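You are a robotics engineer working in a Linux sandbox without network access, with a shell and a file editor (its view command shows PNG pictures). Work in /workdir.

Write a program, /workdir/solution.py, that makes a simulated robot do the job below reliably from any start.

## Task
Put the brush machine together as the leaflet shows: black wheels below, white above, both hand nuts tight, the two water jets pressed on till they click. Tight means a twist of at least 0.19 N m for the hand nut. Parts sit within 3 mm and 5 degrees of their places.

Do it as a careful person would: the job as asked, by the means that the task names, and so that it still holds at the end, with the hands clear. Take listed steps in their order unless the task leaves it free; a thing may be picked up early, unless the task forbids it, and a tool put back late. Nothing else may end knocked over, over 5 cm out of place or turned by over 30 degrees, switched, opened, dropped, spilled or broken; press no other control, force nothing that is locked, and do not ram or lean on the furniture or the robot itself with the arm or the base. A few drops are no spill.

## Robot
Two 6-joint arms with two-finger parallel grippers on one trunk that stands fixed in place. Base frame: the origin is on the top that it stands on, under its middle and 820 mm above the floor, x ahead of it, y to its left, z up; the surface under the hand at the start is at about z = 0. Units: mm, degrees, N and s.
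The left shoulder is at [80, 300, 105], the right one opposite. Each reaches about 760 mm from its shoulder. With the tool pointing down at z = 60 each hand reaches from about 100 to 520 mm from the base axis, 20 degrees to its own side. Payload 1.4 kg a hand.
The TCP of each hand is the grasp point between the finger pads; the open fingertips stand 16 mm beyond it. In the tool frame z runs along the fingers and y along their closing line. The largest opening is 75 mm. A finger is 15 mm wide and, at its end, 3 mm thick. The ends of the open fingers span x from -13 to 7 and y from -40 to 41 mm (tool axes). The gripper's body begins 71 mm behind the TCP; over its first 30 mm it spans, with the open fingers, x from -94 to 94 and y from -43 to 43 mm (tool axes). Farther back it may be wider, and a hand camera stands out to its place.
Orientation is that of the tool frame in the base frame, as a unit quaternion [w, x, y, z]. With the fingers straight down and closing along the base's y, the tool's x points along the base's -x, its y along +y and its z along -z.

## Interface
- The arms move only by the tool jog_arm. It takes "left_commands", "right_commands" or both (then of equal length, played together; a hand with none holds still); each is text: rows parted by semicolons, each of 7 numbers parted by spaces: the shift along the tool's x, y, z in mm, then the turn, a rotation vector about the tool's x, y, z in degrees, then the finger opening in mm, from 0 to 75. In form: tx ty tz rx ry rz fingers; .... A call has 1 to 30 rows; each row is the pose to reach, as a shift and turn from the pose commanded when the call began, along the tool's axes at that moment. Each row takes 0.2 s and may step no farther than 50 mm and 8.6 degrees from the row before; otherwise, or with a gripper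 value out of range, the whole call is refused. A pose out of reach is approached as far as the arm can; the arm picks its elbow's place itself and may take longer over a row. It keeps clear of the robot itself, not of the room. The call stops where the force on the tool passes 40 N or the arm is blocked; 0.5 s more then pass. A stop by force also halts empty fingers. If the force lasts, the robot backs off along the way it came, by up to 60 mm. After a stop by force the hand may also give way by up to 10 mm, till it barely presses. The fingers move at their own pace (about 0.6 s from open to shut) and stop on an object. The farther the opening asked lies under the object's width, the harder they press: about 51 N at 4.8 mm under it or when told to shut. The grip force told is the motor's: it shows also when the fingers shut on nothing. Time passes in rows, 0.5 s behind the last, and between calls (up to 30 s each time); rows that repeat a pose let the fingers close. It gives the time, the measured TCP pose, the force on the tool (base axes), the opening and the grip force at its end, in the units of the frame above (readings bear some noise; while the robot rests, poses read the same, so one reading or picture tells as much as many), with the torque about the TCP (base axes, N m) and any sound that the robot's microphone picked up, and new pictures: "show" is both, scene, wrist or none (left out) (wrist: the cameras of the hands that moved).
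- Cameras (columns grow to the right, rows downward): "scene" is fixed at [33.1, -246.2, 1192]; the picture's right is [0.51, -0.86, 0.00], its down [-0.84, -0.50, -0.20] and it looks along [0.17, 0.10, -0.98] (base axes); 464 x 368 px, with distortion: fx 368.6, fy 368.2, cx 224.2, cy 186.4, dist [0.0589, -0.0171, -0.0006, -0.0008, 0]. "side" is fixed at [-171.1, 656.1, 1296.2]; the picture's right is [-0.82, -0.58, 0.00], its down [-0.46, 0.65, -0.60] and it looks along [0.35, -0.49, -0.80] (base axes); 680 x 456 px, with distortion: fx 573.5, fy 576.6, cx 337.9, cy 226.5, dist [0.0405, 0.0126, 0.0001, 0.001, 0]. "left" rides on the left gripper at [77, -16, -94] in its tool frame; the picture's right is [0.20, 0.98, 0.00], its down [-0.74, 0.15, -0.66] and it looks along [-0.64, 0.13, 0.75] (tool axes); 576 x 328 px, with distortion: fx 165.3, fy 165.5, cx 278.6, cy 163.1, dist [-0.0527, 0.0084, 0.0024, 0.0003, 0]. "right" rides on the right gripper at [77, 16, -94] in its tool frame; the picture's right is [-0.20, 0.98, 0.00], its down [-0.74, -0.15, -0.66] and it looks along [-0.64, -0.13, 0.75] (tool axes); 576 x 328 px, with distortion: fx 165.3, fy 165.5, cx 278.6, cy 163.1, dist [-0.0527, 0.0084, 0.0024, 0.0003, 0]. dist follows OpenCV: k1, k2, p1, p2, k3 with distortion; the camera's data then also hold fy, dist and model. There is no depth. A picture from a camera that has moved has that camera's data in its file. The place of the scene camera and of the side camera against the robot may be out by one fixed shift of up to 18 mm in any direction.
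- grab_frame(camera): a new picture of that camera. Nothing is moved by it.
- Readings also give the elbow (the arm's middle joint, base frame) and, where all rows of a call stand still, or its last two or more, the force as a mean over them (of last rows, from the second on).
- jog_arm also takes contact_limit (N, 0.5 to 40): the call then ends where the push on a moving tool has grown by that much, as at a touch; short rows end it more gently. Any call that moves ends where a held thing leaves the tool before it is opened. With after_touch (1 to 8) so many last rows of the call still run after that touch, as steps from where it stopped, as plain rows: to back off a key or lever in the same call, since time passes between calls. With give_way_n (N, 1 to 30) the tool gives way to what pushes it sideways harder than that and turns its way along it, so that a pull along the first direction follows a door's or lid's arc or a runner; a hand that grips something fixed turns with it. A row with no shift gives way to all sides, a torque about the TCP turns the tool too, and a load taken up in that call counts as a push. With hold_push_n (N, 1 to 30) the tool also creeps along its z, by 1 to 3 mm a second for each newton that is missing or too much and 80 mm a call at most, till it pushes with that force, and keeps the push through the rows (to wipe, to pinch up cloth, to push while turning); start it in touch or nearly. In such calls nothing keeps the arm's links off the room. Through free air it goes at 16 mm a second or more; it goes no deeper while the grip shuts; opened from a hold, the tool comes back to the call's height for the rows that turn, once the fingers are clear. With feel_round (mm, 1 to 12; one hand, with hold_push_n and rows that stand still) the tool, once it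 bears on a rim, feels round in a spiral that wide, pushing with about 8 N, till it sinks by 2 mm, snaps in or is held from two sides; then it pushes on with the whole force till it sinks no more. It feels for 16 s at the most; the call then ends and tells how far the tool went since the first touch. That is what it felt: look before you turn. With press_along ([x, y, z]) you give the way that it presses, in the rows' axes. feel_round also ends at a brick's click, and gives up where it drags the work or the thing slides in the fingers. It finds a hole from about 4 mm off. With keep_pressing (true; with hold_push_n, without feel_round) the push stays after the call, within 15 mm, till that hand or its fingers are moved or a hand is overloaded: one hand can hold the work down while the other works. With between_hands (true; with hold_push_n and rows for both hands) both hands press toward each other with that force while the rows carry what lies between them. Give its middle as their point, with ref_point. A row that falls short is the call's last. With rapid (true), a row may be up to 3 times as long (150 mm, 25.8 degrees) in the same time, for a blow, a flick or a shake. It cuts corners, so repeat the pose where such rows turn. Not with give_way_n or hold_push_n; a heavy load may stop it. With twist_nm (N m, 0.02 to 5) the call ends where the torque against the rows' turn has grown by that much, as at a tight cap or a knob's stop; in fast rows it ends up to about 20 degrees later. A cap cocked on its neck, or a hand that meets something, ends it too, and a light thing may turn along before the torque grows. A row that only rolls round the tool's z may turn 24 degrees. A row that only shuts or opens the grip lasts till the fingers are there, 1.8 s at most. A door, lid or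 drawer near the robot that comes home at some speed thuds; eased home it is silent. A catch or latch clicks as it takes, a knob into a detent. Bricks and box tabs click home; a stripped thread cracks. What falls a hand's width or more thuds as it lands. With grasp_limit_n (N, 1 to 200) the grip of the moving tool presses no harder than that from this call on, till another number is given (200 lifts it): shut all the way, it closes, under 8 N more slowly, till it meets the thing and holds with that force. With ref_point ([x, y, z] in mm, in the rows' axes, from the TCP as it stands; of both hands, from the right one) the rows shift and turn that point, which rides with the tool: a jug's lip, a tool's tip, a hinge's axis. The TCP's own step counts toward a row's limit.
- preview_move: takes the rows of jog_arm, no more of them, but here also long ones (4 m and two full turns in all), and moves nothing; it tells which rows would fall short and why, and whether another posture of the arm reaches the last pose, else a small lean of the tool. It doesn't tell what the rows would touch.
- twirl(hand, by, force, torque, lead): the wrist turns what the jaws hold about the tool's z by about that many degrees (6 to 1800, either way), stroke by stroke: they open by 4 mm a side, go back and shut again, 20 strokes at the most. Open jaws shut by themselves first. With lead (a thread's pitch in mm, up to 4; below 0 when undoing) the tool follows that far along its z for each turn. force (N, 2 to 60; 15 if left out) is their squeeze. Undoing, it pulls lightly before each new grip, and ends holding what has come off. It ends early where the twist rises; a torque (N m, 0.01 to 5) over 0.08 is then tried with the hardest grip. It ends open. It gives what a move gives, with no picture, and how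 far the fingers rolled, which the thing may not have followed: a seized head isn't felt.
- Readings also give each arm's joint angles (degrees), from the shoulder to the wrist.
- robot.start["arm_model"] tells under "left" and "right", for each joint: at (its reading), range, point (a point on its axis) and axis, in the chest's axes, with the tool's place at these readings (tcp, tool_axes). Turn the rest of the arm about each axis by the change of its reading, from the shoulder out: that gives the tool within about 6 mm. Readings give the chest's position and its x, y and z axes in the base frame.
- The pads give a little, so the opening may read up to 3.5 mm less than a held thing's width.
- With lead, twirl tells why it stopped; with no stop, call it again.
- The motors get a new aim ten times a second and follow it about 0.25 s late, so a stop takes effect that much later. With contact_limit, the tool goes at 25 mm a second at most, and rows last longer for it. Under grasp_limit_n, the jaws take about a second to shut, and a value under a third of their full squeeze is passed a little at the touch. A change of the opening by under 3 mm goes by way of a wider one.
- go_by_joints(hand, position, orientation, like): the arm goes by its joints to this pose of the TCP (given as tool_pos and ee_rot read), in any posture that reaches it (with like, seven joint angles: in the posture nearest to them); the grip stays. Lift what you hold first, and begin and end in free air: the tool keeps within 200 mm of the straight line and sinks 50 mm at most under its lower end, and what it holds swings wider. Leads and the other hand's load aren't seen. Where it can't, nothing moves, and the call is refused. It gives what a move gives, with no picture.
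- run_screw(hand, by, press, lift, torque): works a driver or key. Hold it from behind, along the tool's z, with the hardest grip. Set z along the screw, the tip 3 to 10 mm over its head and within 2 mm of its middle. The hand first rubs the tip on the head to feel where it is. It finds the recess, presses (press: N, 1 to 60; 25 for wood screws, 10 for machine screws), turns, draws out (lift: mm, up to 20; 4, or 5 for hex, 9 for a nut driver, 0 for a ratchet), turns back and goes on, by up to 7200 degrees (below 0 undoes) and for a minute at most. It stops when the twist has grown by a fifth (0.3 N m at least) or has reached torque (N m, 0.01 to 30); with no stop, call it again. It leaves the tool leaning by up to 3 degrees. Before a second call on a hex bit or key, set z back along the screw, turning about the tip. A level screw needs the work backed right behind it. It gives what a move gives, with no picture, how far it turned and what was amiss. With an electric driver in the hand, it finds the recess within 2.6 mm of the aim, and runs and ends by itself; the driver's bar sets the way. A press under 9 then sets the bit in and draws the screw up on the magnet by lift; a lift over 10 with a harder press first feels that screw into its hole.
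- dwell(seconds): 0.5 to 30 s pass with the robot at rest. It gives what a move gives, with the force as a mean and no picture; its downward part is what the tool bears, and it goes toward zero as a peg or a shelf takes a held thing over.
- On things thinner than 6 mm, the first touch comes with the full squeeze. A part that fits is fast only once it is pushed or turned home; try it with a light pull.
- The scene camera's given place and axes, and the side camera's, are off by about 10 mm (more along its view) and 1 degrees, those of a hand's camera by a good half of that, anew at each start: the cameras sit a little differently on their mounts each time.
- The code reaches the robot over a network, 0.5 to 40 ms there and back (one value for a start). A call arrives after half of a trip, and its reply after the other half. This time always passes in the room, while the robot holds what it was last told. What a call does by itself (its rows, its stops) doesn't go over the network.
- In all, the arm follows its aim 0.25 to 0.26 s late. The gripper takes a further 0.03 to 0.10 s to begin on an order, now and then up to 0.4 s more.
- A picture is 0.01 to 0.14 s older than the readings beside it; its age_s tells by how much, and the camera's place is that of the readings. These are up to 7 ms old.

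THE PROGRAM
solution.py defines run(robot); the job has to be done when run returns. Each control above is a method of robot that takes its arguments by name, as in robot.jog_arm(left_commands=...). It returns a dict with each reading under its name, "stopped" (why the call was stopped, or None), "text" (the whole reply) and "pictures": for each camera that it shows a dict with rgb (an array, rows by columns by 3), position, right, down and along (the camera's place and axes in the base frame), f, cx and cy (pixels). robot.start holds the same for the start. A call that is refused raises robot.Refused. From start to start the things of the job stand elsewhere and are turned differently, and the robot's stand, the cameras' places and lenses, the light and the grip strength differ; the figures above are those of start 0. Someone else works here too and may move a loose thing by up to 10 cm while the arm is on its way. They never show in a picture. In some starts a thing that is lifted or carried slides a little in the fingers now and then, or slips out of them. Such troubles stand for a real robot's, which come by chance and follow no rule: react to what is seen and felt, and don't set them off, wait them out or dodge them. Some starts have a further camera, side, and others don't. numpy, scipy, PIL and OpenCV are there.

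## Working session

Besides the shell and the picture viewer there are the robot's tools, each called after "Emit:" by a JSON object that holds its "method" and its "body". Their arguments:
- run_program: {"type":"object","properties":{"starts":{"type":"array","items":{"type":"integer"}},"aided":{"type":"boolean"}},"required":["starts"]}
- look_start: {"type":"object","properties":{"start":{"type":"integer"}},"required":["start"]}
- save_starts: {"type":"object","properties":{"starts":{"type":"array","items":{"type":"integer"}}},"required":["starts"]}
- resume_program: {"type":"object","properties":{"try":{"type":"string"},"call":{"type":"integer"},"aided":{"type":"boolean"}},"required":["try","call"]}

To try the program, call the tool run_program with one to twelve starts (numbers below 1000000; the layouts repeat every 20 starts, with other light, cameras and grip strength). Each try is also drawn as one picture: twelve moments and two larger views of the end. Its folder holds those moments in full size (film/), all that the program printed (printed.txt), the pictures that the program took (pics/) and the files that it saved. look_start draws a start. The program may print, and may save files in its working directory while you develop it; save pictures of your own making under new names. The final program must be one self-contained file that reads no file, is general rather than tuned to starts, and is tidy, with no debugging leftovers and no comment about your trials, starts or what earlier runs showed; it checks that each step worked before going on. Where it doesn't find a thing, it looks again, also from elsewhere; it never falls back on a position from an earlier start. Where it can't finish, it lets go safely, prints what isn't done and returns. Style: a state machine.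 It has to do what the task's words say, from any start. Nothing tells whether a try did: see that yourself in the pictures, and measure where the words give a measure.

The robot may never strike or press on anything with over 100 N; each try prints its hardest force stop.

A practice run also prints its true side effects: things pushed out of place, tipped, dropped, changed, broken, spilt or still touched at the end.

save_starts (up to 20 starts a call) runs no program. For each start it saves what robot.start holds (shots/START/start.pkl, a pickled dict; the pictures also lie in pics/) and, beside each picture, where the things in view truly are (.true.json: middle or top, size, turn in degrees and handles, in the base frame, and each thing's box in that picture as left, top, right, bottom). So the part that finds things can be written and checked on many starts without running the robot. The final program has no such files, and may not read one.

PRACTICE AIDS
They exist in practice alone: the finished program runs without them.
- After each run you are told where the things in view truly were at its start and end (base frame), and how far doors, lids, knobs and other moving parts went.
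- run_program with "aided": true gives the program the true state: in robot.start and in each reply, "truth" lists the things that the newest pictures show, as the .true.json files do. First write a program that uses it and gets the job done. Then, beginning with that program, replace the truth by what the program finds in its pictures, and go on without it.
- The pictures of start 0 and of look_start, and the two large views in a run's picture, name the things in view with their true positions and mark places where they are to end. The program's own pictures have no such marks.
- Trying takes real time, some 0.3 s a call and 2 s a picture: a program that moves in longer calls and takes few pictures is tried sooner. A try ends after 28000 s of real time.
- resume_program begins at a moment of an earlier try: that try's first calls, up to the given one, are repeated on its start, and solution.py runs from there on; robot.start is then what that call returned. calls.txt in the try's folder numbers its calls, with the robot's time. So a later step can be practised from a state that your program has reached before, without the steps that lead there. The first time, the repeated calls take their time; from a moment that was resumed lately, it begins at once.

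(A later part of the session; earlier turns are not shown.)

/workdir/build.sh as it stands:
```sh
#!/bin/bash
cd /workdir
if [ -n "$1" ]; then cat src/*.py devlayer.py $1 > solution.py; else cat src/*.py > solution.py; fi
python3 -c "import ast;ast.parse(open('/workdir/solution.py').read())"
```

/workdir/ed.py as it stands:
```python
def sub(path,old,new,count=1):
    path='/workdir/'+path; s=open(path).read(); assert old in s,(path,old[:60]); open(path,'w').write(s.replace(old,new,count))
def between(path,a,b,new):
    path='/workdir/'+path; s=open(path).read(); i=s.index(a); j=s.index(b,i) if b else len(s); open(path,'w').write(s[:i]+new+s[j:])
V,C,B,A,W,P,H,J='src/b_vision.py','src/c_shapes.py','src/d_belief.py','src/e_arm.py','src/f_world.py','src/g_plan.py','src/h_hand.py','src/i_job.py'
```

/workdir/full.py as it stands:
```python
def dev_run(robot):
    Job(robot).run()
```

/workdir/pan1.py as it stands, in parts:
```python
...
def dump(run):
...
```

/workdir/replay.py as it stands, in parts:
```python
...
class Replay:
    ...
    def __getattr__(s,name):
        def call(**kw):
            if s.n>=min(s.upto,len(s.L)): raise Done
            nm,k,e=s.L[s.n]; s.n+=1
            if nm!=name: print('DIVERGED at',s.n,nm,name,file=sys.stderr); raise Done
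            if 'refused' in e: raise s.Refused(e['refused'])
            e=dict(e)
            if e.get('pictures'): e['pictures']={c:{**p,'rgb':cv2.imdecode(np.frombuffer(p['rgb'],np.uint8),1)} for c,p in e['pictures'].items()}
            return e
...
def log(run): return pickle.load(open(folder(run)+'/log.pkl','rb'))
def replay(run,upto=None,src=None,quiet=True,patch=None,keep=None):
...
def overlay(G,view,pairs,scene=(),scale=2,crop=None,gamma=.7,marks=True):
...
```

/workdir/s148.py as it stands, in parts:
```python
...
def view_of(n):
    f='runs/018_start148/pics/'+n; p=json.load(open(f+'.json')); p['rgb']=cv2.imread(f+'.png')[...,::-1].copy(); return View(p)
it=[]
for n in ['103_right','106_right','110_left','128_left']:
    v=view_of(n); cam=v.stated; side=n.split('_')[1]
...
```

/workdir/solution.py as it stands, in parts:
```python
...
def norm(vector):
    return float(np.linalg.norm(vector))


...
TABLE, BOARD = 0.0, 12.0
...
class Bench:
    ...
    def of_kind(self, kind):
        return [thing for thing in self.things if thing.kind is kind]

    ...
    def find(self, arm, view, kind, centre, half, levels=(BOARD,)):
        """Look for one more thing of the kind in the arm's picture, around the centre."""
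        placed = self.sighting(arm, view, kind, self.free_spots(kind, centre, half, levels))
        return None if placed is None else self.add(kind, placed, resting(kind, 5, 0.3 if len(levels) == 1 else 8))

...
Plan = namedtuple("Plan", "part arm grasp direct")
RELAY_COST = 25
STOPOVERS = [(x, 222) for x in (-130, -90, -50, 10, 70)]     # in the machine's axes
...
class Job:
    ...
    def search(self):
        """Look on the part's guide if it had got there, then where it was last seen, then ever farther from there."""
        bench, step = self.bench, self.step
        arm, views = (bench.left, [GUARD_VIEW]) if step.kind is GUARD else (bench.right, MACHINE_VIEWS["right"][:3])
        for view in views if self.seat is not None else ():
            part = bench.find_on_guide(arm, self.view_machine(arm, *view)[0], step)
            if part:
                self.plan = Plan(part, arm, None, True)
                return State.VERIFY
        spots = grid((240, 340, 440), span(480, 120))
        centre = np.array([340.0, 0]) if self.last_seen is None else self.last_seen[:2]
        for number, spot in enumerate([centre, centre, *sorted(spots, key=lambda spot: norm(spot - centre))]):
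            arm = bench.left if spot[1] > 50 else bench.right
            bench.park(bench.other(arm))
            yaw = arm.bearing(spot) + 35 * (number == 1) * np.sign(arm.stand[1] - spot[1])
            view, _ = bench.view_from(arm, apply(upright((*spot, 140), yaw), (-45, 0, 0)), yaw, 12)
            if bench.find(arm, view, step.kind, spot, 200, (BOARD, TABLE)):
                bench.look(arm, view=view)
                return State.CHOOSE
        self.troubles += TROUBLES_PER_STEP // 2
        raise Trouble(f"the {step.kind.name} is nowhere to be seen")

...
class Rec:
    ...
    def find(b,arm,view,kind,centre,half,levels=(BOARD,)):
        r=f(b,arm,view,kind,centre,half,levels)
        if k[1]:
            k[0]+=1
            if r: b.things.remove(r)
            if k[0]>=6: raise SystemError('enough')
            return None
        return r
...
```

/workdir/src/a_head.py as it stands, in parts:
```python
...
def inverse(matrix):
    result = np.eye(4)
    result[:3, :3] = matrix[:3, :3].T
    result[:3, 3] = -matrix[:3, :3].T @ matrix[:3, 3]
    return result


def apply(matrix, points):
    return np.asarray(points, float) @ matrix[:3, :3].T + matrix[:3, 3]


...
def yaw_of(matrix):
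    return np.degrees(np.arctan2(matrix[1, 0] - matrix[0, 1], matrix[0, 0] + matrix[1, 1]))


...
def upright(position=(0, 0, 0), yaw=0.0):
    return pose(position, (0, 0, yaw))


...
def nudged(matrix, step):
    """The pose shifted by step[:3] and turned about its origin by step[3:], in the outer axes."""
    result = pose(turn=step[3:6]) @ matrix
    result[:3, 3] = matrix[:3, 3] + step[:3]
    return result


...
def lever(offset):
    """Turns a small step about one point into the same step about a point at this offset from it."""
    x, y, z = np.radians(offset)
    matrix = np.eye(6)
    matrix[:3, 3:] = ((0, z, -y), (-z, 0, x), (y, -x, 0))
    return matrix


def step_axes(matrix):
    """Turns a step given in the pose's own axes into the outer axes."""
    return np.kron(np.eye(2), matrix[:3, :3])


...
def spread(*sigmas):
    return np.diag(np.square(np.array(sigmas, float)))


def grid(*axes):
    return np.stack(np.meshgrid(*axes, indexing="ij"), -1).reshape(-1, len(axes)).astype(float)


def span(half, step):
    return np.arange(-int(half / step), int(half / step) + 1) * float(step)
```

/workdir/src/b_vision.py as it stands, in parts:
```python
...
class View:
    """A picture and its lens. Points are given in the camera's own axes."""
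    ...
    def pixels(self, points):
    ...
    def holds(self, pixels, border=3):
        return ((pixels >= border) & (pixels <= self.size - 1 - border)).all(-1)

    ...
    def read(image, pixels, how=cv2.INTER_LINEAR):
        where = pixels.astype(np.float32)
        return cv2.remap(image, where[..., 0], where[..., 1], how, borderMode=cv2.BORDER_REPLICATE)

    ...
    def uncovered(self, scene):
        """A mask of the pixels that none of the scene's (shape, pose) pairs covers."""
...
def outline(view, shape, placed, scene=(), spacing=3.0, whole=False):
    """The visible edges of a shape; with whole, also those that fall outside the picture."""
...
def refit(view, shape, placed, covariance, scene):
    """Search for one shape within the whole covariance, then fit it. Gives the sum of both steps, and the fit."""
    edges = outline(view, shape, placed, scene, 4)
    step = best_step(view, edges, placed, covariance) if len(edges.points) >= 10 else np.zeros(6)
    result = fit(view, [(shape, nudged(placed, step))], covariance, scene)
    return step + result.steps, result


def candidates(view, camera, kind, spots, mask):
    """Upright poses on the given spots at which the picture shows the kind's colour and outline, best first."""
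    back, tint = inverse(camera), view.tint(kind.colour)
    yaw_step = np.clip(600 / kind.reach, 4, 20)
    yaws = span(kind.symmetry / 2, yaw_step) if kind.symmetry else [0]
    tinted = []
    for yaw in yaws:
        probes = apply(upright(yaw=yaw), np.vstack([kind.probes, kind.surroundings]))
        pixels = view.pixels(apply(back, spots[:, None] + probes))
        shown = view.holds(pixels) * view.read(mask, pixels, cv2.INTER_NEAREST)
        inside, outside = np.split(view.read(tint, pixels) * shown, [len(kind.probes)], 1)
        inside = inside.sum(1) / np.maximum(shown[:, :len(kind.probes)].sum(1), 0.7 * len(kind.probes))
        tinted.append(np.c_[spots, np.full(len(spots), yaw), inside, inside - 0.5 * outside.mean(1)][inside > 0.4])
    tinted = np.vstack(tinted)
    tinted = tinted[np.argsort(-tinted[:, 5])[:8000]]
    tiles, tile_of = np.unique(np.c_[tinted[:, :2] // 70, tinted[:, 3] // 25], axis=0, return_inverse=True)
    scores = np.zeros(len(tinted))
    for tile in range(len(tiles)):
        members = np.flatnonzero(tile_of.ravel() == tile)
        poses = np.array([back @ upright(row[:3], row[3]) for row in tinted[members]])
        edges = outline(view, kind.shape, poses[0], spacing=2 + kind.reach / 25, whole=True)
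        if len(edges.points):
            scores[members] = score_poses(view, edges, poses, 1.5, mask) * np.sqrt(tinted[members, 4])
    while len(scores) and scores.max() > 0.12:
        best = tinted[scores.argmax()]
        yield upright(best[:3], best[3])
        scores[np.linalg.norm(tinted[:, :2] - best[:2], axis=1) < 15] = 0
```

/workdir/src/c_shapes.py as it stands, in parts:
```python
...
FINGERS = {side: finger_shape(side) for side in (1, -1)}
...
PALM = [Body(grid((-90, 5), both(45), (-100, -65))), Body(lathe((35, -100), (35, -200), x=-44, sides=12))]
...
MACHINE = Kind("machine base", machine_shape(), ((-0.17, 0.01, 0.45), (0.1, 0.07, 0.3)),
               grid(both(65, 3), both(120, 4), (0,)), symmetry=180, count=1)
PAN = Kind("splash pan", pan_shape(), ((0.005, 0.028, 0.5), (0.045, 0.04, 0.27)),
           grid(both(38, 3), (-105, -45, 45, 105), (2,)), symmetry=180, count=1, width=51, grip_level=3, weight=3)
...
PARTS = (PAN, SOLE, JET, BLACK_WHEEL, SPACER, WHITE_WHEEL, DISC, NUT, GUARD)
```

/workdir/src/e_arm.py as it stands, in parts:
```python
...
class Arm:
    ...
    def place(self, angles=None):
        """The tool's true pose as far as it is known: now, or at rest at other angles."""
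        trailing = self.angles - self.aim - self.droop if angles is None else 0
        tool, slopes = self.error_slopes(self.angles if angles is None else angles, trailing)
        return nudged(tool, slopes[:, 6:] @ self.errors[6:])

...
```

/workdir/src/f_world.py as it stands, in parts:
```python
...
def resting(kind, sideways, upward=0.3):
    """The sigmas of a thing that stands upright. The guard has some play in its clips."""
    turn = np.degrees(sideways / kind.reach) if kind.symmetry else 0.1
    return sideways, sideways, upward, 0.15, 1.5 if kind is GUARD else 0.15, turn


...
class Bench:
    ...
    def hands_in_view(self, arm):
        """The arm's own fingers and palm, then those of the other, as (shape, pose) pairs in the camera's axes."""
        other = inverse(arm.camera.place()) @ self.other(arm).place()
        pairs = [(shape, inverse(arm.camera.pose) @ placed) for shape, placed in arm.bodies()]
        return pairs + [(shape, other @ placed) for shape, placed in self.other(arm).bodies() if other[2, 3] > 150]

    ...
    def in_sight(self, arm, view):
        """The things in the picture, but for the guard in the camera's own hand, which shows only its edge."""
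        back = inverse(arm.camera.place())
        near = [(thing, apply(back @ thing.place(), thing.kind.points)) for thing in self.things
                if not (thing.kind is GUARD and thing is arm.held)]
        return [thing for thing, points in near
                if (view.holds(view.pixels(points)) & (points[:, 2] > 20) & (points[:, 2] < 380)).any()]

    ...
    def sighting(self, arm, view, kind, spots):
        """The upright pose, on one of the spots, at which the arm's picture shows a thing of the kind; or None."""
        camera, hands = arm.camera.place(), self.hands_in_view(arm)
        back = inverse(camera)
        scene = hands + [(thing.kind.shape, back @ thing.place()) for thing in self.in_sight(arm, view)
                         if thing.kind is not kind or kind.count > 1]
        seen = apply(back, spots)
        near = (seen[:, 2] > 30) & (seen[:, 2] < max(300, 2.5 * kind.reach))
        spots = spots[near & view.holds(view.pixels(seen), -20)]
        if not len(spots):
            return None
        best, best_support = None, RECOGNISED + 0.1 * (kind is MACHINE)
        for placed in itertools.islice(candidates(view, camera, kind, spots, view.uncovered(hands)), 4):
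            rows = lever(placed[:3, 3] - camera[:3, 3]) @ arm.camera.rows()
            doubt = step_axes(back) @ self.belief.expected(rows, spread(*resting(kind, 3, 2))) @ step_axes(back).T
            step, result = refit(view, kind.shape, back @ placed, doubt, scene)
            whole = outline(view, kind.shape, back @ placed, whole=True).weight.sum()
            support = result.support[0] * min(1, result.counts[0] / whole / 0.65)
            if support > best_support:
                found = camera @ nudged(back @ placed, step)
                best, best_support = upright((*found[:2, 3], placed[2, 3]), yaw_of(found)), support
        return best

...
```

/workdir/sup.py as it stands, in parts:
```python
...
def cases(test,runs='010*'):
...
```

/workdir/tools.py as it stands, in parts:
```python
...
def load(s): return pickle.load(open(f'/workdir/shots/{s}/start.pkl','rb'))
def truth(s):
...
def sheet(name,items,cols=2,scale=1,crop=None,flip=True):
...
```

```bash
cd /workdir; cat > s148b.py <<'E'
import sys, pickle, itertools, numpy as np
from replay import *
run=sys.argv[1]; out=[]
def patch(G):
    s=G['Bench'].sighting
    def sighting(b,arm,view,kind,spots):
        if kind is G['PAN'] and len(set(spots[:,2]))>1 and G['REC'].clock>140:
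            camera=arm.camera.place(); hands=b.hands_in_view(arm); back=G['inverse'](camera)
            scene=hands+[(t.kind.shape,back@t.place()) for t in b.in_sight(arm,view) if t.kind is not kind]
            rows=arm.camera.rows()
            names={id(k.shape):k.name for k in (*G['PARTS'],G['MACHINE'])}
            out.append(dict(n=len(G['REC'].log),side=arm.side,camera=camera,hands=[p for _,p in hands],things=[(names[id(s_)],p) for s_,p in scene[len(hands):]],spots=spots,cov=rows@b.belief.covariance@rows.T,pic=G['REC']._r.L[len(G['REC'].log)-1][2]['pictures'][arm.side]))
        return s(b,arm,view,kind,spots)
    G['Bench'].sighting=sighting
G=replay(run,patch=patch,keep=[])
pickle.dump(out,open(f'tmp/sight_{run}.pkl','wb')); print(len(out))
E
cat > s148c.py <<'E'
import sys, json, pickle, numpy as np, cv2, itertools, time
G={}; exec(''.join(open(f).read() for f in sorted(__import__('glob').glob('src/*.py'))),G); globals().update(G)
from replay import overlay
from tools import sheet
np.set_printoptions(precision=2,suppress=True,linewidth=200)
K={k.name:k for k in (*PARTS,MACHINE)}; it=[]
def case(o):
    p=dict(o['pic']); p['rgb']=cv2.imdecode(np.frombuffer(p['rgb'],np.uint8),1); v=View(p)
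    hands=list(zip([*FINGERS.values(),PALM]*2,o['hands'])); return v,hands,hands+[(K[n].shape,T) for n,T in o['things']]
if __name__=='__main__':
  for run,T in (('020_start148',(226-2.3,50-2.8,-89.5)),('020_start150',(222-3,49-.8,-90.3))):
    for o in pickle.load(open(f'tmp/sight_{run}.pkl','rb'))[:4]:
        v,hands,scene=case(o); cam=o['camera']; back=inverse(cam)
        def rate(placed):
            L=lever(placed[:3,3]-cam[:3,3]); doubt=step_axes(back)@(L@o['cov']@L.T+spread(*resting(PAN,3,2)))@step_axes(back).T
            step,r=refit(v,PAN.shape,back@placed,doubt,scene); whole=outline(v,PAN.shape,back@placed,whole=True).weight.sum()
            return np.r_[r.support[0],r.counts[0]/whole],nudged(back@placed,step)
        r,P=rate(upright((*T[:2],0),T[2])); print(run,o['n'],o['side'],'true',r)
        spots=o['spots']; seen=apply(back,spots); spots=spots[(seen[:,2]>30)&(seen[:,2]<332)&v.holds(v.pixels(seen),-20)]
        for c in itertools.islice(candidates(v,cam,PAN,spots,v.uncovered(hands)),5): print('    cand',c[:3,3],round(yaw_of(c),1),rate(c)[0])
        it.append((o['n'],overlay(G,v,[(PAN.shape,P)],scene,scale=1.5)))
  sheet('v.png',it[:4]+it[6:8],2)
E
export OMP_NUM_THREADS=1; (timeout 200 python3 s148b.py 020_start148 & timeout 200 python3 s148b.py 020_start150; wait); timeout 200 python3 s148c.py
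```

```text
6
6
020_start148 81 left true [0.59 0.89]
    cand [366.07  50.83  12.  ] 85.6 [0.35 0.79]
    cand [373.07  36.83   0.  ] 76.6 [0.36 0.76]
    cand [226.07  57.83   0.  ] 85.6 [0.61 0.87]
    cand [268.07  57.83   0.  ] -85.6 [0.33 0.91]
    cand [317.07  36.83   0.  ] 85.6 [0.33 0.86]
020_start148 83 left true [0.85 0.76]
    cand [219.07  43.83   0.  ] 85.6 [0.65 0.73]
    cand [359.07  57.83  12.  ] -85.6 [0.29 0.83]
    cand [219.07  64.83   0.  ] -81.1 [0.42 0.7 ]
    cand [359.07  36.83  12.  ] 81.1 [0.36 1.  ]
    cand [359.07  78.83  12.  ] -67.6 [0.36 0.7 ]
020_start148 88 right true [0.85 0.89]
    cand [226.  49.   0.] -85.6 [0.84 0.9 ]
    cand [289. 126.   0.] 9.0 [0.4  0.77]
    cand [303. 119.   0.] 0.0 [0.57 0.79]
    cand [373.  56.   0.] -85.6 [0.54 0.6 ]
    cand [282. 112.  12.] 9.0 [0.39 0.74]
020_start148 92 left true [0.57 0.94]
    cand [366.  71.  12.] -81.1 [0.32 0.72]
    cand [359.  57.  12.] 85.6 [0.33 0.77]
    cand [317.  57.  12.] -85.6 [0.38 0.85]
    cand [268.  50.   0.] 85.6 [0.26 0.93]
    cand [359.  85.  12.] -72.1 [0.35 0.64]
020_start150 80 left true [0.92 0.85]
    cand [356.96  59.9   12.  ] -85.6 [0.45 0.84]
    cand [363.96  45.9    0.  ] 85.6 [0.42 0.79]
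    cand [216.96  52.9    0.  ] 85.6 [0.92 0.83]
    cand [307.96  45.9   12.  ] 85.6 [0.42 0.85]
    cand [321.96  38.9    0.  ] 85.6 [0.51 0.88]
020_start150 82 left true [0.95 0.74]
    cand [216.96  45.9    0.  ] 85.6 [0.87 0.73]
    cand [356.96  66.9   12.  ] -81.1 [0.39 0.81]
    cand [356.96  38.9   12.  ] 81.1 [0.44 1.  ]
    cand [363.96  52.9   12.  ] -85.6 [0.49 0.88]
    cand [349.96  80.9   12.  ] -67.6 [0.4 0.7]
020_start150 87 right true [0.84 0.92]
    cand [289. 119.  12.] 0.0 [0.45 0.75]
    cand [226.  49.   0.] -85.6 [0.84 0.94]
    cand [359.  63.  12.] -72.1 [0.4  0.67]
    cand [261. 112.   0.] 27.0 [0.28 0.75]
    cand [219.  14.  12.] -67.6 [0.27 0.77]
020_start150 91 left true [0.84 0.93]
    cand [359.  57.  12.] 85.6 [0.54 0.8 ]
    cand [359.  78.  12.] -76.6 [0.41 0.66]
    cand [310.  57.  12.] -85.6 [0.54 0.86]
    cand [317.  43.   0.] -85.6 [0.49 0.89]
    cand [282.  43.  12.] 76.6 [0.29 0.93]
```

View /workdir/tmp/v.png

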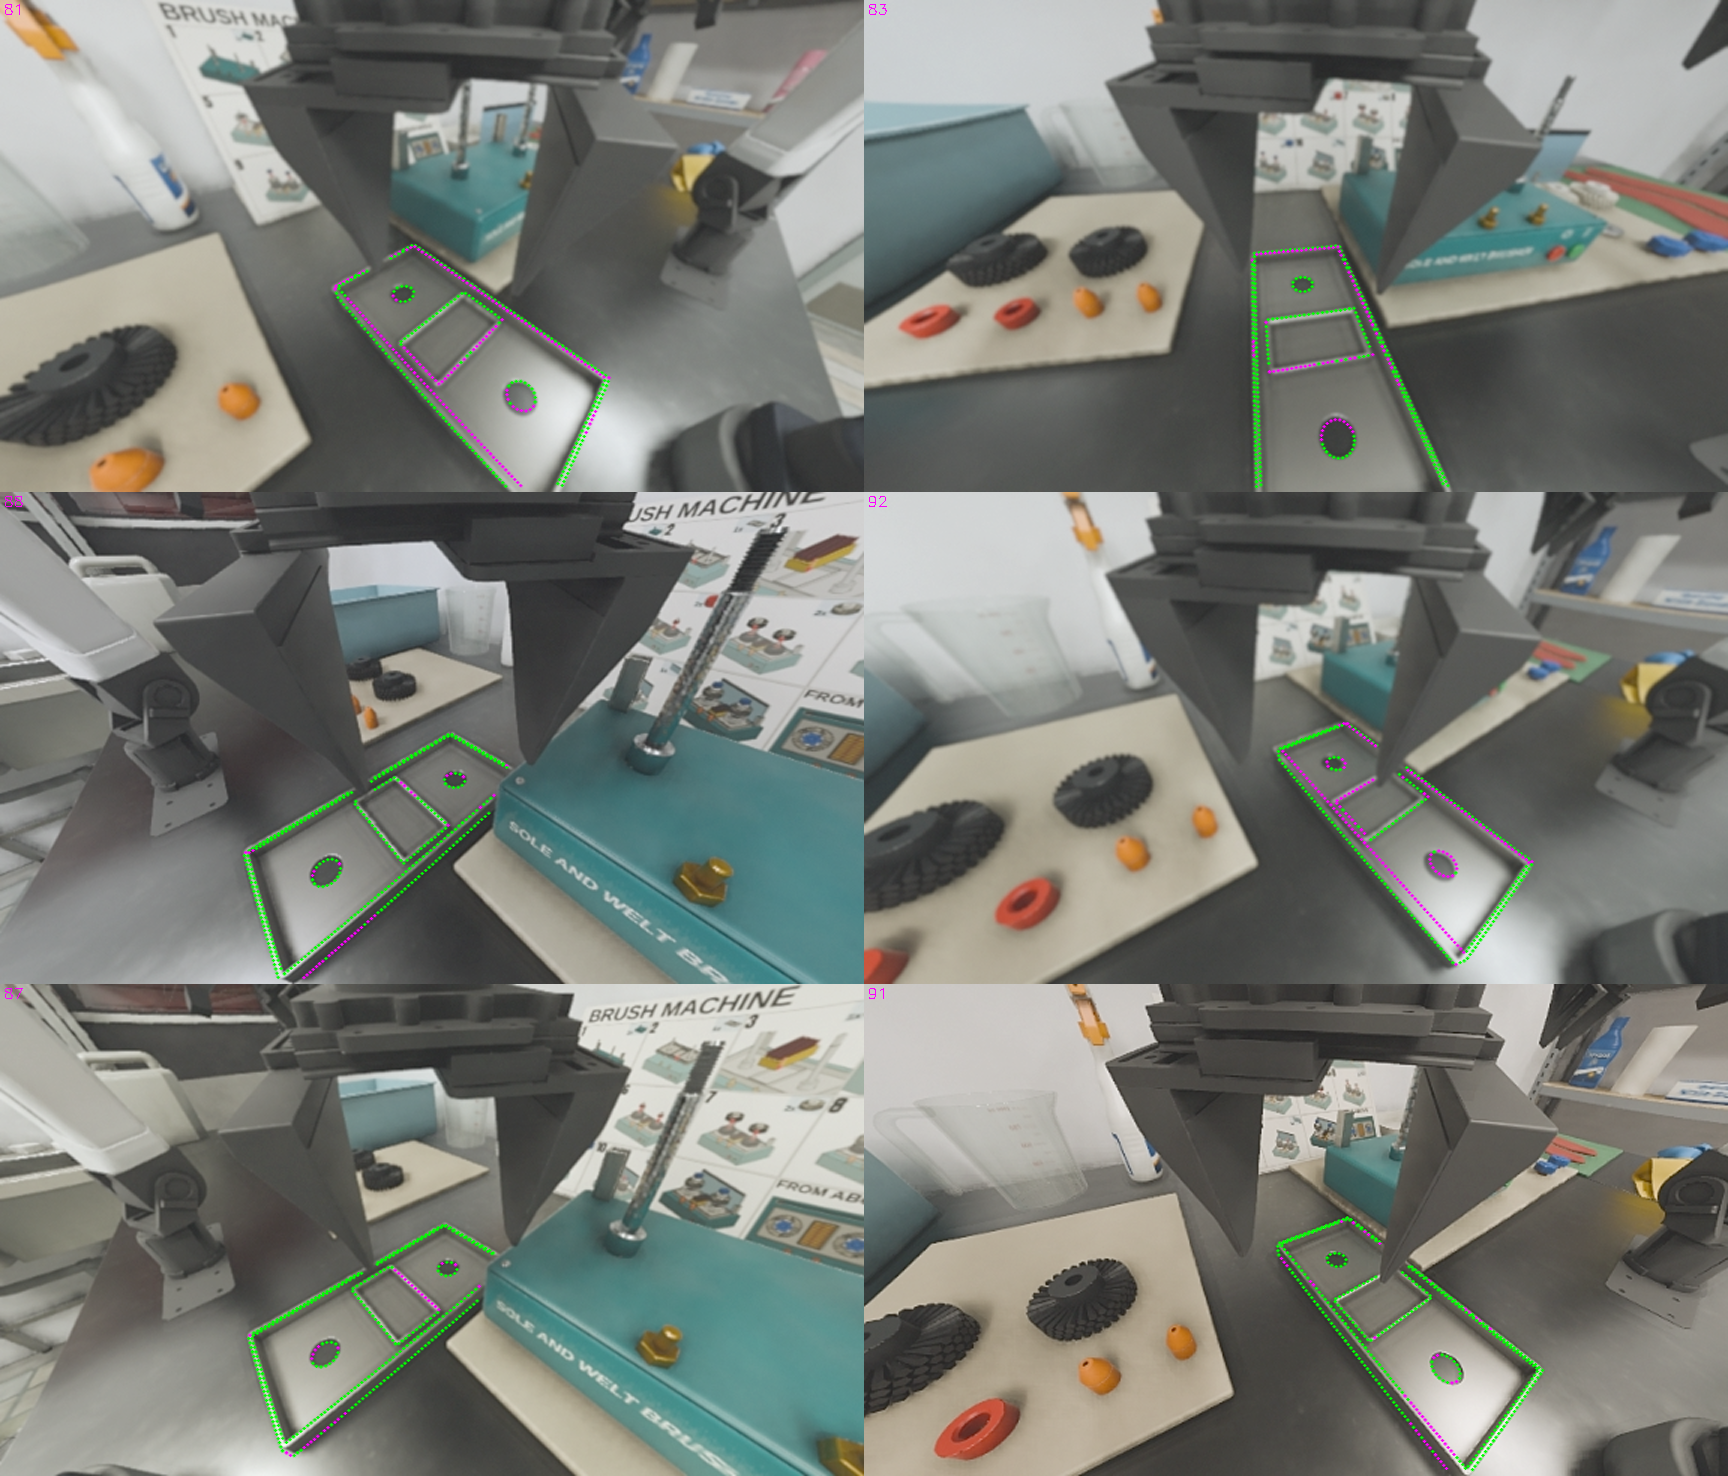

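```bash
cd /workdir; python3 - <<'E'
from ed import *
sub(V,'''    yaw_step = np.clip(600 / kind.reach, 4, 20)
    yaws = span(kind.symmetry / 2, yaw_step) if kind.symmetry else [0]
''','''    count = int(kind.symmetry / np.clip(600 / kind.reach, 4, 20)) + 1
    yaws = kind.symmetry * (np.arange(count) / count - 0.5)
''')
sub(W,'''            step, result = refit(view, kind.shape, back @ placed, doubt, scene)
            whole = outline(view, kind.shape, back @ placed, whole=True).weight.sum()
            support = result.support[0] * min(1, result.counts[0] / whole / 0.65)
            if support > best_support:
                found = camera @ nudged(back @ placed, step)
                best, best_support = upright((*found[:2, 3], placed[2, 3]), yaw_of(found)), support
''','''            for _ in range(2):
                step, result = refit(view, kind.shape, back @ placed, doubt, scene)
                whole = outline(view, kind.shape, back @ placed, whole=True).weight.sum()
                support = result.support[0] * min(1, result.counts[0] / whole / 0.65)
                found = camera @ nudged(back @ placed, step)
                placed = upright((*found[:2, 3], placed[2, 3]), yaw_of(found))
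                if support > best_support:
                    best, best_support = placed, support
''')
E
cat > s148d.py <<'E'
from s148c import *
import glob
def sight(v,cam,cov,hands,scene,spots,cap=None):
    back=inverse(cam); seen=apply(back,spots); spots=spots[(seen[:,2]>30)&(seen[:,2]<332)&v.holds(v.pixels(seen),-20)]; out=[]
    if not len(spots): return out
    for placed in itertools.islice(candidates(v,cam,PAN,spots,v.uncovered(hands)),4):
        L=lever(placed[:3,3]-cam[:3,3]); doubt=step_axes(back)@(L@cov@L.T+spread(*resting(PAN,3,2)))@step_axes(back).T; s=[]
        for _ in range(2):
            step,r=refit(v,PAN.shape,back@placed,doubt,scene); whole=outline(v,PAN.shape,back@placed,whole=True).weight.sum()
            s.append(r.support[0]*min(1,r.counts[0]/whole/.65)); f=cam@nudged(back@placed,step); placed=upright((*f[:2,3],placed[2,3]),yaw_of(f))
        out.append('(%d %d %d y%d %.2f %.2f)'%(*placed[:3,3],yaw_of(placed),*s))
    return out
def spots_of(c,half):
    s=grid(c[0]+span(half,7),c[1]+span(half,7),(12,0)); return s[(s[:,0]>80)&((abs(s[:,0]-354)>87+33)|(abs(s[:,1]+166)>140+33))]
O=pickle.load(open('tmp/sight_020_start148.pkl','rb')); cases=[]
if sys.argv[1]=='a':
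    for run in ('020_start148','020_start150'):
        for o in pickle.load(open(f'tmp/sight_{run}.pkl','rb'))[:4]: cases.append((o['n'],case(o)[0],o['camera'],o['cov'],*case(o)[1:]))
else:
    for n,ref in (('103_right',2),('106_right',2),('110_left',3),('120_left',3),('124_right',2),('128_left',1)):
        f='runs/018_start148/pics/'+n; p=json.load(open(f+'.json')); p['rgb']=cv2.imread(f+'.png')[...,::-1].copy(); v=View(p)
        o=O[ref]; v0,hands,scene=case(o); cam=v.stated@inverse(v0.stated)@o['camera']
        cases.append((n,v,cam,o['cov']*3,hands[:3],hands[:3]+[(s,inverse(cam)@o['camera']@T) for s,T in scene[len(hands):]]))
for n,v,cam,cov,hands,scene in cases:
    for half in (50,100,200):
        t=time.time(); r=sight(v,cam,cov,hands,scene,spots_of((230,45),half)); print(n,half,'%.1fs'%(time.time()-t),*r)
E
export OMP_NUM_THREADS=1; (timeout 200 python3 s148d.py a > tmp/a.txt & timeout 200 python3 s148d.py b > tmp/b.txt; wait); cat tmp/a.txt tmp/b.txt
```

```text
81 50 1.5s (224 51 0 y89 0.43 0.60) (262 52 12 y-89 0.29 0.30) (224 51 0 y-90 0.40 0.61) (192 56 12 y87 0.27 0.26)
81 100 1.6s (318 52 12 y-89 0.39 0.38) (224 49 0 y90 0.61 0.58) (262 52 12 y-89 0.29 0.30) (321 41 0 y-89 0.38 0.37)
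81 200 1.6s (360 52 12 y-89 0.39 0.49) (318 52 12 y-89 0.39 0.38) (372 39 0 y80 0.38 0.41) (262 52 12 y-89 0.29 0.30)
83 50 1.3s (221 51 0 y-89 0.83 0.81) (261 52 12 y-89 0.23 0.22) (198 51 0 y-90 0.31 0.29) (173 50 0 y-90 0.24 0.23)
83 100 1.6s (221 51 0 y-89 0.83 0.81) (173 50 0 y-90 0.22 0.22) (261 52 12 y-89 0.23 0.22) (198 51 0 y-90 0.31 0.29)
83 200 1.8s (221 51 0 y-89 0.83 0.81) (365 52 12 y-90 0.39 0.41) (173 50 0 y-90 0.22 0.22) (261 52 12 y-89 0.23 0.22)
88 50 1.4s (223 48 0 y-89 0.84 0.86) (230 32 12 y-89 0.42 0.42) (264 29 12 y-89 0.32 0.32) (215 79 0 y-63 0.36 0.31)
88 100 1.4s (223 48 0 y-89 0.84 0.86) (287 124 0 y8 0.42 0.41) (230 32 12 y-89 0.42 0.42) (305 122 0 y-4 0.49 0.50)
88 200 1.5s (223 48 0 y-89 0.84 0.86) (287 124 0 y8 0.42 0.41) (230 32 12 y-89 0.42 0.42) (372 52 0 y-87 0.45 0.51)
92 50 1.4s (222 43 0 y-89 0.56 0.56) (225 57 12 y-91 0.48 0.49) (233 12 0 y-57 0.30 0.27) (260 55 12 y86 0.26 0.27)
92 100 1.4s (321 45 0 y-89 0.40 0.40) (317 51 12 y-89 0.46 0.42) (260 55 12 y86 0.26 0.27) (218 37 12 y72 0.29 0.29)
92 200 1.6s (321 45 0 y-89 0.40 0.40) (362 66 12 y-80 0.29 0.33) (315 56 12 y-86 0.40 0.38) (358 88 12 y-68 0.35 0.37)
80 50 1.3s (219 51 0 y-90 0.93 0.93) (266 49 0 y-89 0.34 0.33) (222 63 12 y-89 0.48 0.47) (221 45 0 y87 0.46 0.56)
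80 100 1.5s (313 49 0 y-89 0.52 0.52) (219 51 0 y89 0.92 0.92) (284 49 0 y-89 0.29 0.29) (259 54 12 y-90 0.33 0.34)
80 200 1.7s (355 52 12 y-89 0.49 0.49) (313 49 0 y90 0.37 0.53) (367 40 0 y82 0.45 0.45) (276 49 0 y-89 0.34 0.35)
82 50 1.4s (217 51 0 y-89 0.95 0.95) (194 51 0 y-89 0.31 0.31) (263 51 0 y-90 0.28 0.28) (244 51 0 y-90 0.26 0.26)
82 100 1.6s (217 51 0 y-89 0.95 0.95) (194 51 0 y-89 0.31 0.31) (312 50 0 y-90 0.56 0.55) (169 51 0 y-89 0.26 0.26)
82 200 1.9s (217 51 0 y-89 0.95 0.95) (356 65 12 y-80 0.41 0.43) (361 45 12 y87 0.55 0.53) (194 51 0 y-89 0.31 0.31)
87 50 1.3s (218 49 0 y-89 0.83 0.83) (225 32 12 y-89 0.40 0.38) (219 56 0 y-82 0.43 0.49) (233 91 0 y55 0.33 0.31)
87 100 1.3s (218 49 0 y-89 0.83 0.83) (284 118 12 y3 0.48 0.47) (225 32 12 y-89 0.40 0.38) (265 120 0 y21 0.30 0.26)
87 200 1.5s (284 118 12 y3 0.48 0.47) (218 48 0 y90 0.67 0.78) (225 32 12 y-89 0.40 0.38) (358 63 12 y-72 0.41 0.40)
91 50 1.2s (219 51 0 y-89 0.80 0.82) (218 61 0 y82 0.39 0.40) (215 38 12 y72 0.33 0.33) (230 13 0 y-58 0.35 0.39)
91 100 1.5s (284 45 0 y-89 0.36 0.38) (313 46 0 y86 0.40 0.41) (215 38 12 y72 0.33 0.33) (265 51 0 y-90 0.33 0.33)
91 200 1.7s (354 56 12 y-90 0.59 0.58) (313 45 0 y-89 0.53 0.53) (284 45 0 y-89 0.36 0.38) (357 77 12 y-76 0.42 0.44)
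103_right 50 1.6s (220 51 0 y-89 0.68 0.69) (268 51 0 y-89 0.31 0.30) (216 24 12 y-76 0.33 0.34) (216 70 12 y-67 0.27 0.28)
103_right 100 1.5s (220 51 0 y-89 0.68 0.69) (302 123 0 y-3 0.38 0.44) (268 51 0 y-89 0.31 0.30) (317 45 12 y-89 0.47 0.46)
103_right 200 1.5s (225 45 12 y-89 0.88 0.64) (361 38 12 y85 0.34 0.38) (302 123 0 y-3 0.38 0.44) (268 51 0 y-89 0.31 0.30)
106_right 50 1.3s (223 49 0 y-89 0.70 0.69) (228 32 12 y-90 0.35 0.41) (222 38 0 y84 0.44 0.44) (262 29 12 y-89 0.33 0.34)
106_right 100 1.4s (223 49 0 y-89 0.70 0.69) (297 122 0 y0 0.63 0.62) (286 126 0 y8 0.40 0.41) (279 115 12 y8 0.42 0.44)
106_right 200 1.3s (297 122 0 y0 0.63 0.62) (286 126 0 y8 0.40 0.41) (362 58 12 y-76 0.43 0.43) (279 115 12 y8 0.42 0.44)
110_left 50 1.3s (222 44 0 y-89 0.48 0.50) (230 19 0 y-63 0.28 0.28) (216 38 12 y71 0.29 0.31) (281 48 0 y86 0.27 0.28)
110_left 100 1.5s (311 52 12 y-89 0.49 0.50) (285 48 0 y87 0.30 0.30) (292 128 0 y1 0.34 0.35) (129 53 0 y-89 0.28 0.27)
110_left 200 1.7s (362 52 12 y-89 0.51 0.30) (311 52 12 y-89 0.49 0.50) (286 46 0 y-90 0.30 0.30) (322 46 0 y-90 0.46 0.45)
120_left 50 1.9s (219 54 0 y89 0.26 0.27) (219 41 0 y-80 0.11 0.14) (265 53 12 y-89 0.28 0.31) (279 45 0 y82 0.22 0.24)
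120_left 100 1.8s (213 53 12 y-89 0.20 0.20) (220 38 0 y-77 0.15 0.15) (265 53 12 y-89 0.28 0.31) (283 51 0 y86 0.22 0.22)
120_left 200 1.7s (363 53 12 y-89 0.28 0.31) (219 54 0 y-90 0.27 0.28) (366 47 0 y86 0.37 0.38) (358 32 12 y66 0.33 0.35)
124_right 50 1.1s (222 52 0 y-89 0.63 0.86) (218 77 0 y-67 0.43 0.43) (225 32 12 y87 0.46 0.53) (223 49 0 y-89 0.83 0.83)
124_right 100 1.5s (218 77 0 y-67 0.43 0.43) (171 34 12 y-67 0.31 0.33) (166 45 0 y-66 0.28 0.27) (138 39 0 y-87 0.27 0.34)
124_right 200 1.7s (218 77 0 y-67 0.43 0.43) (171 34 12 y-67 0.31 0.33) (125 38 0 y-89 0.38 0.37) (166 45 0 y-66 0.28 0.27)
128_left 50 1.3s (221 61 0 y88 0.57 0.64) (215 71 12 y-92 0.38 0.42) (201 81 12 y86 0.38 0.38) (215 93 0 y-67 0.31 0.29)
128_left 100 1.5s (221 61 0 y88 0.57 0.64) (215 71 12 y-92 0.38 0.42) (313 69 12 y-85 0.40 0.40) (201 81 12 y86 0.38 0.38)
128_left 200 1.6s (221 61 0 y88 0.57 0.64) (215 71 12 y-92 0.38 0.42) (158 -96 12 y0 0.20 0.20) (313 69 12 y-85 0.40 0.40)
```

```bash
cd /workdir; python3 - <<'E'
from ed import *
sub(J,"            if bench.find(arm, view, step.kind, spot, 200, (BOARD, TABLE)):\n","            if any(bench.find(arm, view, step.kind, spot, half, (BOARD, TABLE)) for half in (60, 200)):\n")
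E
./build.sh full.py; cp solution.py tmp/new_dev.py
cat > sv.py <<'E'
import sys,re,time
from replay import *
for run in sys.argv[1:]:
    t=time.time(); L=log(run)['log']
    def patch(G):
        def stop(j): raise Done
        G['Job'].choose=stop
    G=replay(run,src='/workdir/tmp/new_dev.py',patch=patch,keep=[])
    b=G['J'].bench; tr=[x for x in log(run)['start'].get('truth',[])]
    for _,_,e in L[:70]: tr+=e.get('truth') or []
    errs=[]
    for th in b.things:
        T=[x for x in tr if G['NAMES'].get(x['name']) is th.kind]
        errs.append(min((np.linalg.norm(th.place()[:2,3]-x['centre'][:2]) for x in T),default=-1))
    print(run,len(b.things),'max err %.1f'%max(errs),'missing',[k.name for k in G['PARTS'] if len(b.of_kind(k))<k.count],'%.0fs'%(time.time()-t),flush=True)
E
ls -d runs/01[2467]_*/ runs/02*/ | tr '\n' ' '; export OMP_NUM_THREADS=1; (timeout 170 python3 sv.py 020_start148 017_start113 017_start125 014_start11 016_start121 > tmp/a.txt 2>&1 & timeout 170 python3 sv.py 020_start150 017_start122 017_start74 014_start0 016_start15 > tmp/b.txt 2>&1; wait); echo; cat tmp/a.txt tmp/b.txt
```

```text
runs/012_start60/ runs/012_start63/ runs/012_start64/ runs/012_start65/ runs/012_start68/ runs/012_start69/ runs/012_start70/ runs/012_start74/ runs/012_start81/ runs/012_start82/ runs/012_start94/ runs/014_start0/ runs/014_start11/ runs/014_start13/ runs/014_start15/ runs/014_start3/ runs/016_start113/ runs/016_start121/ runs/016_start122/ runs/016_start125/ runs/016_start15/ runs/016_start74/ runs/017_start113/ runs/017_start122/ runs/017_start125/ runs/017_start74/ runs/020_start148/ runs/020_start150/ 
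020_start148 16 max err 7.9 missing [] 24s
017_start113 16 max err 5.4 missing [] 22s
017_start125 16 max err 601.5 missing [] 25s
DIVERGED at 47 jog_arm grab_frame
014_start11 8 max err 4.3 missing ['sole brush', 'white wheel', 'clamp disc', 'hand nut', 'splash guard'] 17s
016_start121 16 max err 5.9 missing [] 24s
020_start150 16 max err 5.4 missing [] 25s
017_start122 16 max err 608.3 missing [] 25s
017_start74 16 max err 10.5 missing [] 25s
DIVERGED at 47 jog_arm grab_frame
014_start0 8 max err 6.0 missing ['sole brush', 'white wheel', 'clamp disc', 'hand nut', 'splash guard'] 17s
016_start15 16 max err 5.9 missing [] 22s
```

```bash
cd /workdir; cat > sv2.py <<'E'
import sys
from replay import *
run=sys.argv[1]
def patch(G):
    def stop(j): raise Done
    G['Job'].choose=stop
G=replay(run,src='/workdir/tmp/new_dev.py',patch=patch,keep=[])
print(run); print('\n'.join(l[:90] for l in G['LINES'] if ' find ' in l and not l.endswith(' -')))
E
export OMP_NUM_THREADS=1; (timeout 100 python3 sv2.py 017_start125 > tmp/a.txt 2>&1 & timeout 100 python3 sv2.py 017_start122 > tmp/b.txt 2>&1; wait); cat tmp/a.txt; echo OLD; grep " find " runs/017_start125/trace.txt | grep -v " -$" | cut -c1-90; cat tmp/b.txt;  echo OLD; grep " find " runs/017_start122/trace.txt | grep -v " -$" | cut -c1-90
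```

```text
017_start125
43 65   find water jet [265.  243.4  12. ] [-4.  -3.6  0. ]
43 65   find water jet [267.5 188.   12. ] [-3.5 -4.   0. ]
43 65   find black wheel [344.4 383.3  12. ] [-2.6 -1.7 -0.1]
43 65   find black wheel [349.3 262.1  12. ] [-2.7 -2.9 -0.1]
43 65   find spacer ring [262.6 309.2  12. ] [-3.4 -2.8  0. ]
43 65   find spacer ring [259.4 379.6  12. ] [-3.6 -2.4  0. ]
45 71   find splash pan [458.2 321.9  12. ] [-4.8 -3.1 -0.5] y0.6
47 75   find clamp disc [511.6 196.7  12. ] [180.6 572.7  -0.5]
50 81   find sole brush [ 420.8 -364.3   12. ] [-3.2 -3.3  0. ] y0.0
50 81   find white wheel [ 423.4 -452.2   12. ] [-5.6 -3.2 -0.1]
50 81   find clamp disc [ 326.6 -459.5   12. ] [-4.4 -3.5 -0.5]
50 81   find hand nut [ 263.8 -479.9   12. ] [-3.2 -3.9  0. ] y-0.3
50 81   find hand nut [ 264.7 -561.6   12. ] [-2.3 -5.6  0. ] y1.0
52 86   find white wheel [ 425.2 -557.8   12. ] [-3.8 -3.8 -0.1]
54 92   find splash guard [ 515.5 -469.8   12. ] [-3.5 -3.8 -0.5] y0.0
OLD
43 65   find water jet [265.  243.4  12. ] [-4.  -3.6  0. ]
43 65   find water jet [267.5 188.   12. ] [-3.5 -4.   0. ]
43 65   find black wheel [349.1 262.2  12. ] [-2.9 -2.8 -0.1]
43 65   find black wheel [342.4 381.8  12. ] [-4.6 -3.2 -0.1]
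43 65   find spacer ring [262.6 309.2  12. ] [-3.4 -2.8  0. ]
43 65   find spacer ring [259.4 379.6  12. ] [-3.6 -2.4  0. ]
45 71   find splash pan [457.9 321.7  12. ] [-5.1 -3.3 -0.5] y0.6
50 81   find sole brush [ 420.8 -364.1   12. ] [-3.2 -3.1  0. ] y0.0
50 81   find white wheel [ 423.6 -452.1   12. ] [-5.4 -3.1 -0.1]
50 81   find clamp disc [ 326.8 -459.1   12. ] [-4.2 -3.1 -0.5]
50 81   find clamp disc [ 328.2 -380.9   12. ] [-2.8 -4.9 -0.5]
50 81   find hand nut [ 264.7 -480.6   12. ] [-2.3 -4.6  0. ] y0.4
50 81   find hand nut [ 264.3 -559.8   12. ] [-2.7 -3.8  0. ] y0.6
52 86   find white wheel [ 425.5 -557.6   12. ] [-3.5 -3.6 -0.1]
54 92   find splash guard [ 515.9 -469.6   12. ] [-3.1 -3.6 -0.5] y0.0
017_start122
43 65   find water jet [250.5 207.2  12. ] [-3.5  0.2  0. ]
43 65   find water jet [249.4 262.   12. ] [-3.6 -0.   0. ]
43 65   find black wheel [334.2 278.2  12. ] [-2.8 -0.8 -0.1]
43 65   find black wheel [332.1 399.   12. ] [-1.9 -0.  -0.1]
43 65   find spacer ring [248.8 326.9  12. ] [-3.2 -0.1  0. ]
43 65   find spacer ring [247.3 396.9  12. ] [-2.7 -0.1  0. ]
45 71   find splash pan [444.8 335.6  12. ] [-4.2 -0.4 -0.5] y-0.0
47 75   find clamp disc [492.8 210.7  12. ] [161.8 586.7  -0.5]
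50 81   find sole brush [ 421.2 -367.2   12. ] [-2.8 -6.2  0. ] y-0.3
50 81   find white wheel [ 424.6 -456.3   12. ] [-4.4 -7.3 -0.1]
50 81   find clamp disc [ 326.1 -462.5   12. ] [-4.9 -6.5 -0.5]
50 81   find hand nut [ 262.9 -482.4   12. ] [-4.1 -6.4  0. ] y-0.7
50 81   find hand nut [ 262.6 -563.4   12. ] [-4.4 -7.4  0. ] y-0.7
52 86   find white wheel [ 425.  -561.5   12. ] [-4.  -7.5 -0.1]
54 92   find splash guard [ 515.  -472.7   12. ] [-4.  -6.7 -0.5] y-0.4
OLD
43 65   find water jet [250.5 207.2  12. ] [-3.5  0.2  0. ]
43 65   find water jet [249.4 262.   12. ] [-3.6 -0.   0. ]
43 65   find black wheel [335.4 278.1  12. ] [-1.6 -0.9 -0.1]
43 65   find black wheel [332.1 399.   12. ] [-1.9  0.  -0.1]
43 65   find spacer ring [248.8 326.9  12. ] [-3.2 -0.1  0. ]
43 65   find spacer ring [247.3 396.9  12. ] [-2.7 -0.1  0. ]
45 71   find splash pan [445.  335.6  12. ] [-4.  -0.4 -0.5] y-0.0
50 81   find sole brush [ 421.2 -367.2   12. ] [-2.8 -6.2  0. ] y-0.3
50 81   find white wheel [ 423.7 -456.2   12. ] [-5.3 -7.2 -0.1]
50 81   find clamp disc [ 325.9 -461.9   12. ] [-5.1 -5.9 -0.5]
50 81   find hand nut [ 263.6 -483.1   12. ] [-3.4 -7.1  0. ] y-1.1
50 81   find hand nut [ 263.7 -565.6   12. ] [-3.3 -9.6  0. ] y0.2
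52 86   find white wheel [ 425.2 -561.7   12. ] [-3.8 -7.7 -0.1]
52 86   find clamp disc [ 327.5 -383.6   12. ] [-3.5 -7.6 -0.5]
54 92   find splash guard [ 515.3 -473.    12. ] [-3.7 -7.  -0.5] y-0.2
79 156   find splash guard [ 516.1 -491.    12. ] [ 0.1 -7.  -0.5] y-0.3 t0.0/3
```

```bash
cd /workdir; cp old/src_018/f_world.py src/f_world.py; diff -r old/src_018 src; ./build.sh full.py
sed 's/^            if support > best_support:/            SUP.append((kind,(camera @ nudged(back @ placed, step))[:3,3],support,len(REC.log)))\n&/; s/^RELAY_COST/SUP=[]\n&/' solution.py > tmp/new_dev.py
cat > sv3.py <<'E'
import sys
from replay import *
from tools import truth
for run in sys.argv[1:]:
    def patch(G):
        def stop(j): raise Done
        G['Job'].choose=stop
    G=replay(run,src='/workdir/tmp/new_dev.py',patch=patch,keep=[]); T=truth(int(run.split('start')[1])%20); F={}; R={}
    for k,p,s,n in G['SUP']:
        d=[np.linalg.norm(p[:2]-x['centre'][:2]) for x in T if G['NAMES'].get(x['name']) is k]
        if k is G['MACHINE']: continue
        if min(d)>25:
            if s>F.get(k.name,(0,))[0]: F[k.name]=(s,p.round(),n)
        else: key=(k.name,int(np.argmin(d))); R[key]=max(R.get(key,0),s)
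    b=G['J'].bench
    print(run,len(b.things),'FALSE',' '.join('%s %.2f (%d,%d)@%d'%(k,s,*p[:2],n) for k,(s,p,n) in F.items() if s>.45),'| TRUE',' '.join('%s %.2f'%(k[0],s) for k,s in R.items() if s<.8),flush=True)
E
export OMP_NUM_THREADS=1; (timeout 170 python3 sv3.py 017_start125 020_start148 017_start113 016_start121 016_start125 016_start113 019_start148 > tmp/a.txt 2>&1 & timeout 170 python3 sv3.py 017_start122 020_start150 017_start74 016_start15 016_start122 016_start74 > tmp/b.txt 2>&1; wait); cat tmp/a.txt tmp/b.txt; python3 replay.py 017_start125 47 "raw=1,cols=1"
```

```text
diff -r old/src_018/b_vision.py src/b_vision.py
319,320c319,320
<     yaw_step = np.clip(600 / kind.reach, 4, 20)
<     yaws = span(kind.symmetry / 2, yaw_step) if kind.symmetry else [0]
---
>     count = int(kind.symmetry / np.clip(600 / kind.reach, 4, 20)) + 1
>     yaws = kind.symmetry * (np.arange(count) / count - 0.5)
diff -r old/src_018/i_job.py src/i_job.py
164c164
<             if bench.find(arm, view, step.kind, spot, 200, (BOARD, TABLE)):
---
>             if any(bench.find(arm, view, step.kind, spot, half, (BOARD, TABLE)) for half in (60, 200)):
017_start125 16 FALSE white wheel 0.48 (405,-568)@52 clamp disc 0.49 (512,197)@47 | TRUE white wheel 0.79
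020_start148 16 FALSE white wheel 0.49 (402,-535)@50 | TRUE spacer ring 0.71 splash pan 0.62 white wheel 0.73
017_start113 16 FALSE white wheel 0.47 (507,-294)@50 clamp disc 0.48 (539,90)@45 | TRUE splash pan 0.71 spacer ring 0.73 white wheel 0.78 white wheel 0.77 splash guard 0.66
016_start121 16 FALSE white wheel 0.52 (404,-533)@50 splash guard 0.45 (414,-492)@50 | TRUE spacer ring 0.76 splash pan 0.74 white wheel 0.77
016_start125 16 FALSE splash pan 0.47 (434,325)@43 white wheel 0.48 (411,-473)@50 clamp disc 0.68 (509,199)@47 | TRUE splash pan 0.64 spacer ring 0.79 white wheel 0.75
016_start113 16 FALSE  | TRUE splash pan 0.77 water jet 0.78 spacer ring 0.77 sole brush 0.68 white wheel 0.78 white wheel 0.79 splash guard 0.72
019_start148 16 FALSE white wheel 0.46 (414,-472)@50 clamp disc 0.56 (525,200)@47 | TRUE spacer ring 0.77 spacer ring 0.73 splash pan 0.71 white wheel 0.79
017_start122 16 FALSE clamp disc 0.56 (494,210)@47 | TRUE splash pan 0.77 clamp disc 0.77 white wheel 0.78
020_start150 16 FALSE  | TRUE white wheel 0.77 clamp disc 0.74 clamp disc 0.76 white wheel 0.76
017_start74 16 FALSE  | TRUE splash pan 0.78 spacer ring 0.66 white wheel 0.68 clamp disc 0.60 clamp disc 0.62 hand nut 0.80 white wheel 0.74
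016_start15 16 FALSE white wheel 0.51 (403,-429)@50 clamp disc 0.46 (533,119)@45 | TRUE splash pan 0.62 spacer ring 0.76 white wheel 0.76
016_start122 16 FALSE clamp disc 0.47 (376,433)@45 | TRUE splash pan 0.61 white wheel 0.76 clamp disc 0.60 white wheel 0.78
016_start74 16 FALSE splash guard 0.52 (503,-218)@50 | TRUE spacer ring 0.70 white wheel 0.65 clamp disc 0.69 white wheel 0.77
```

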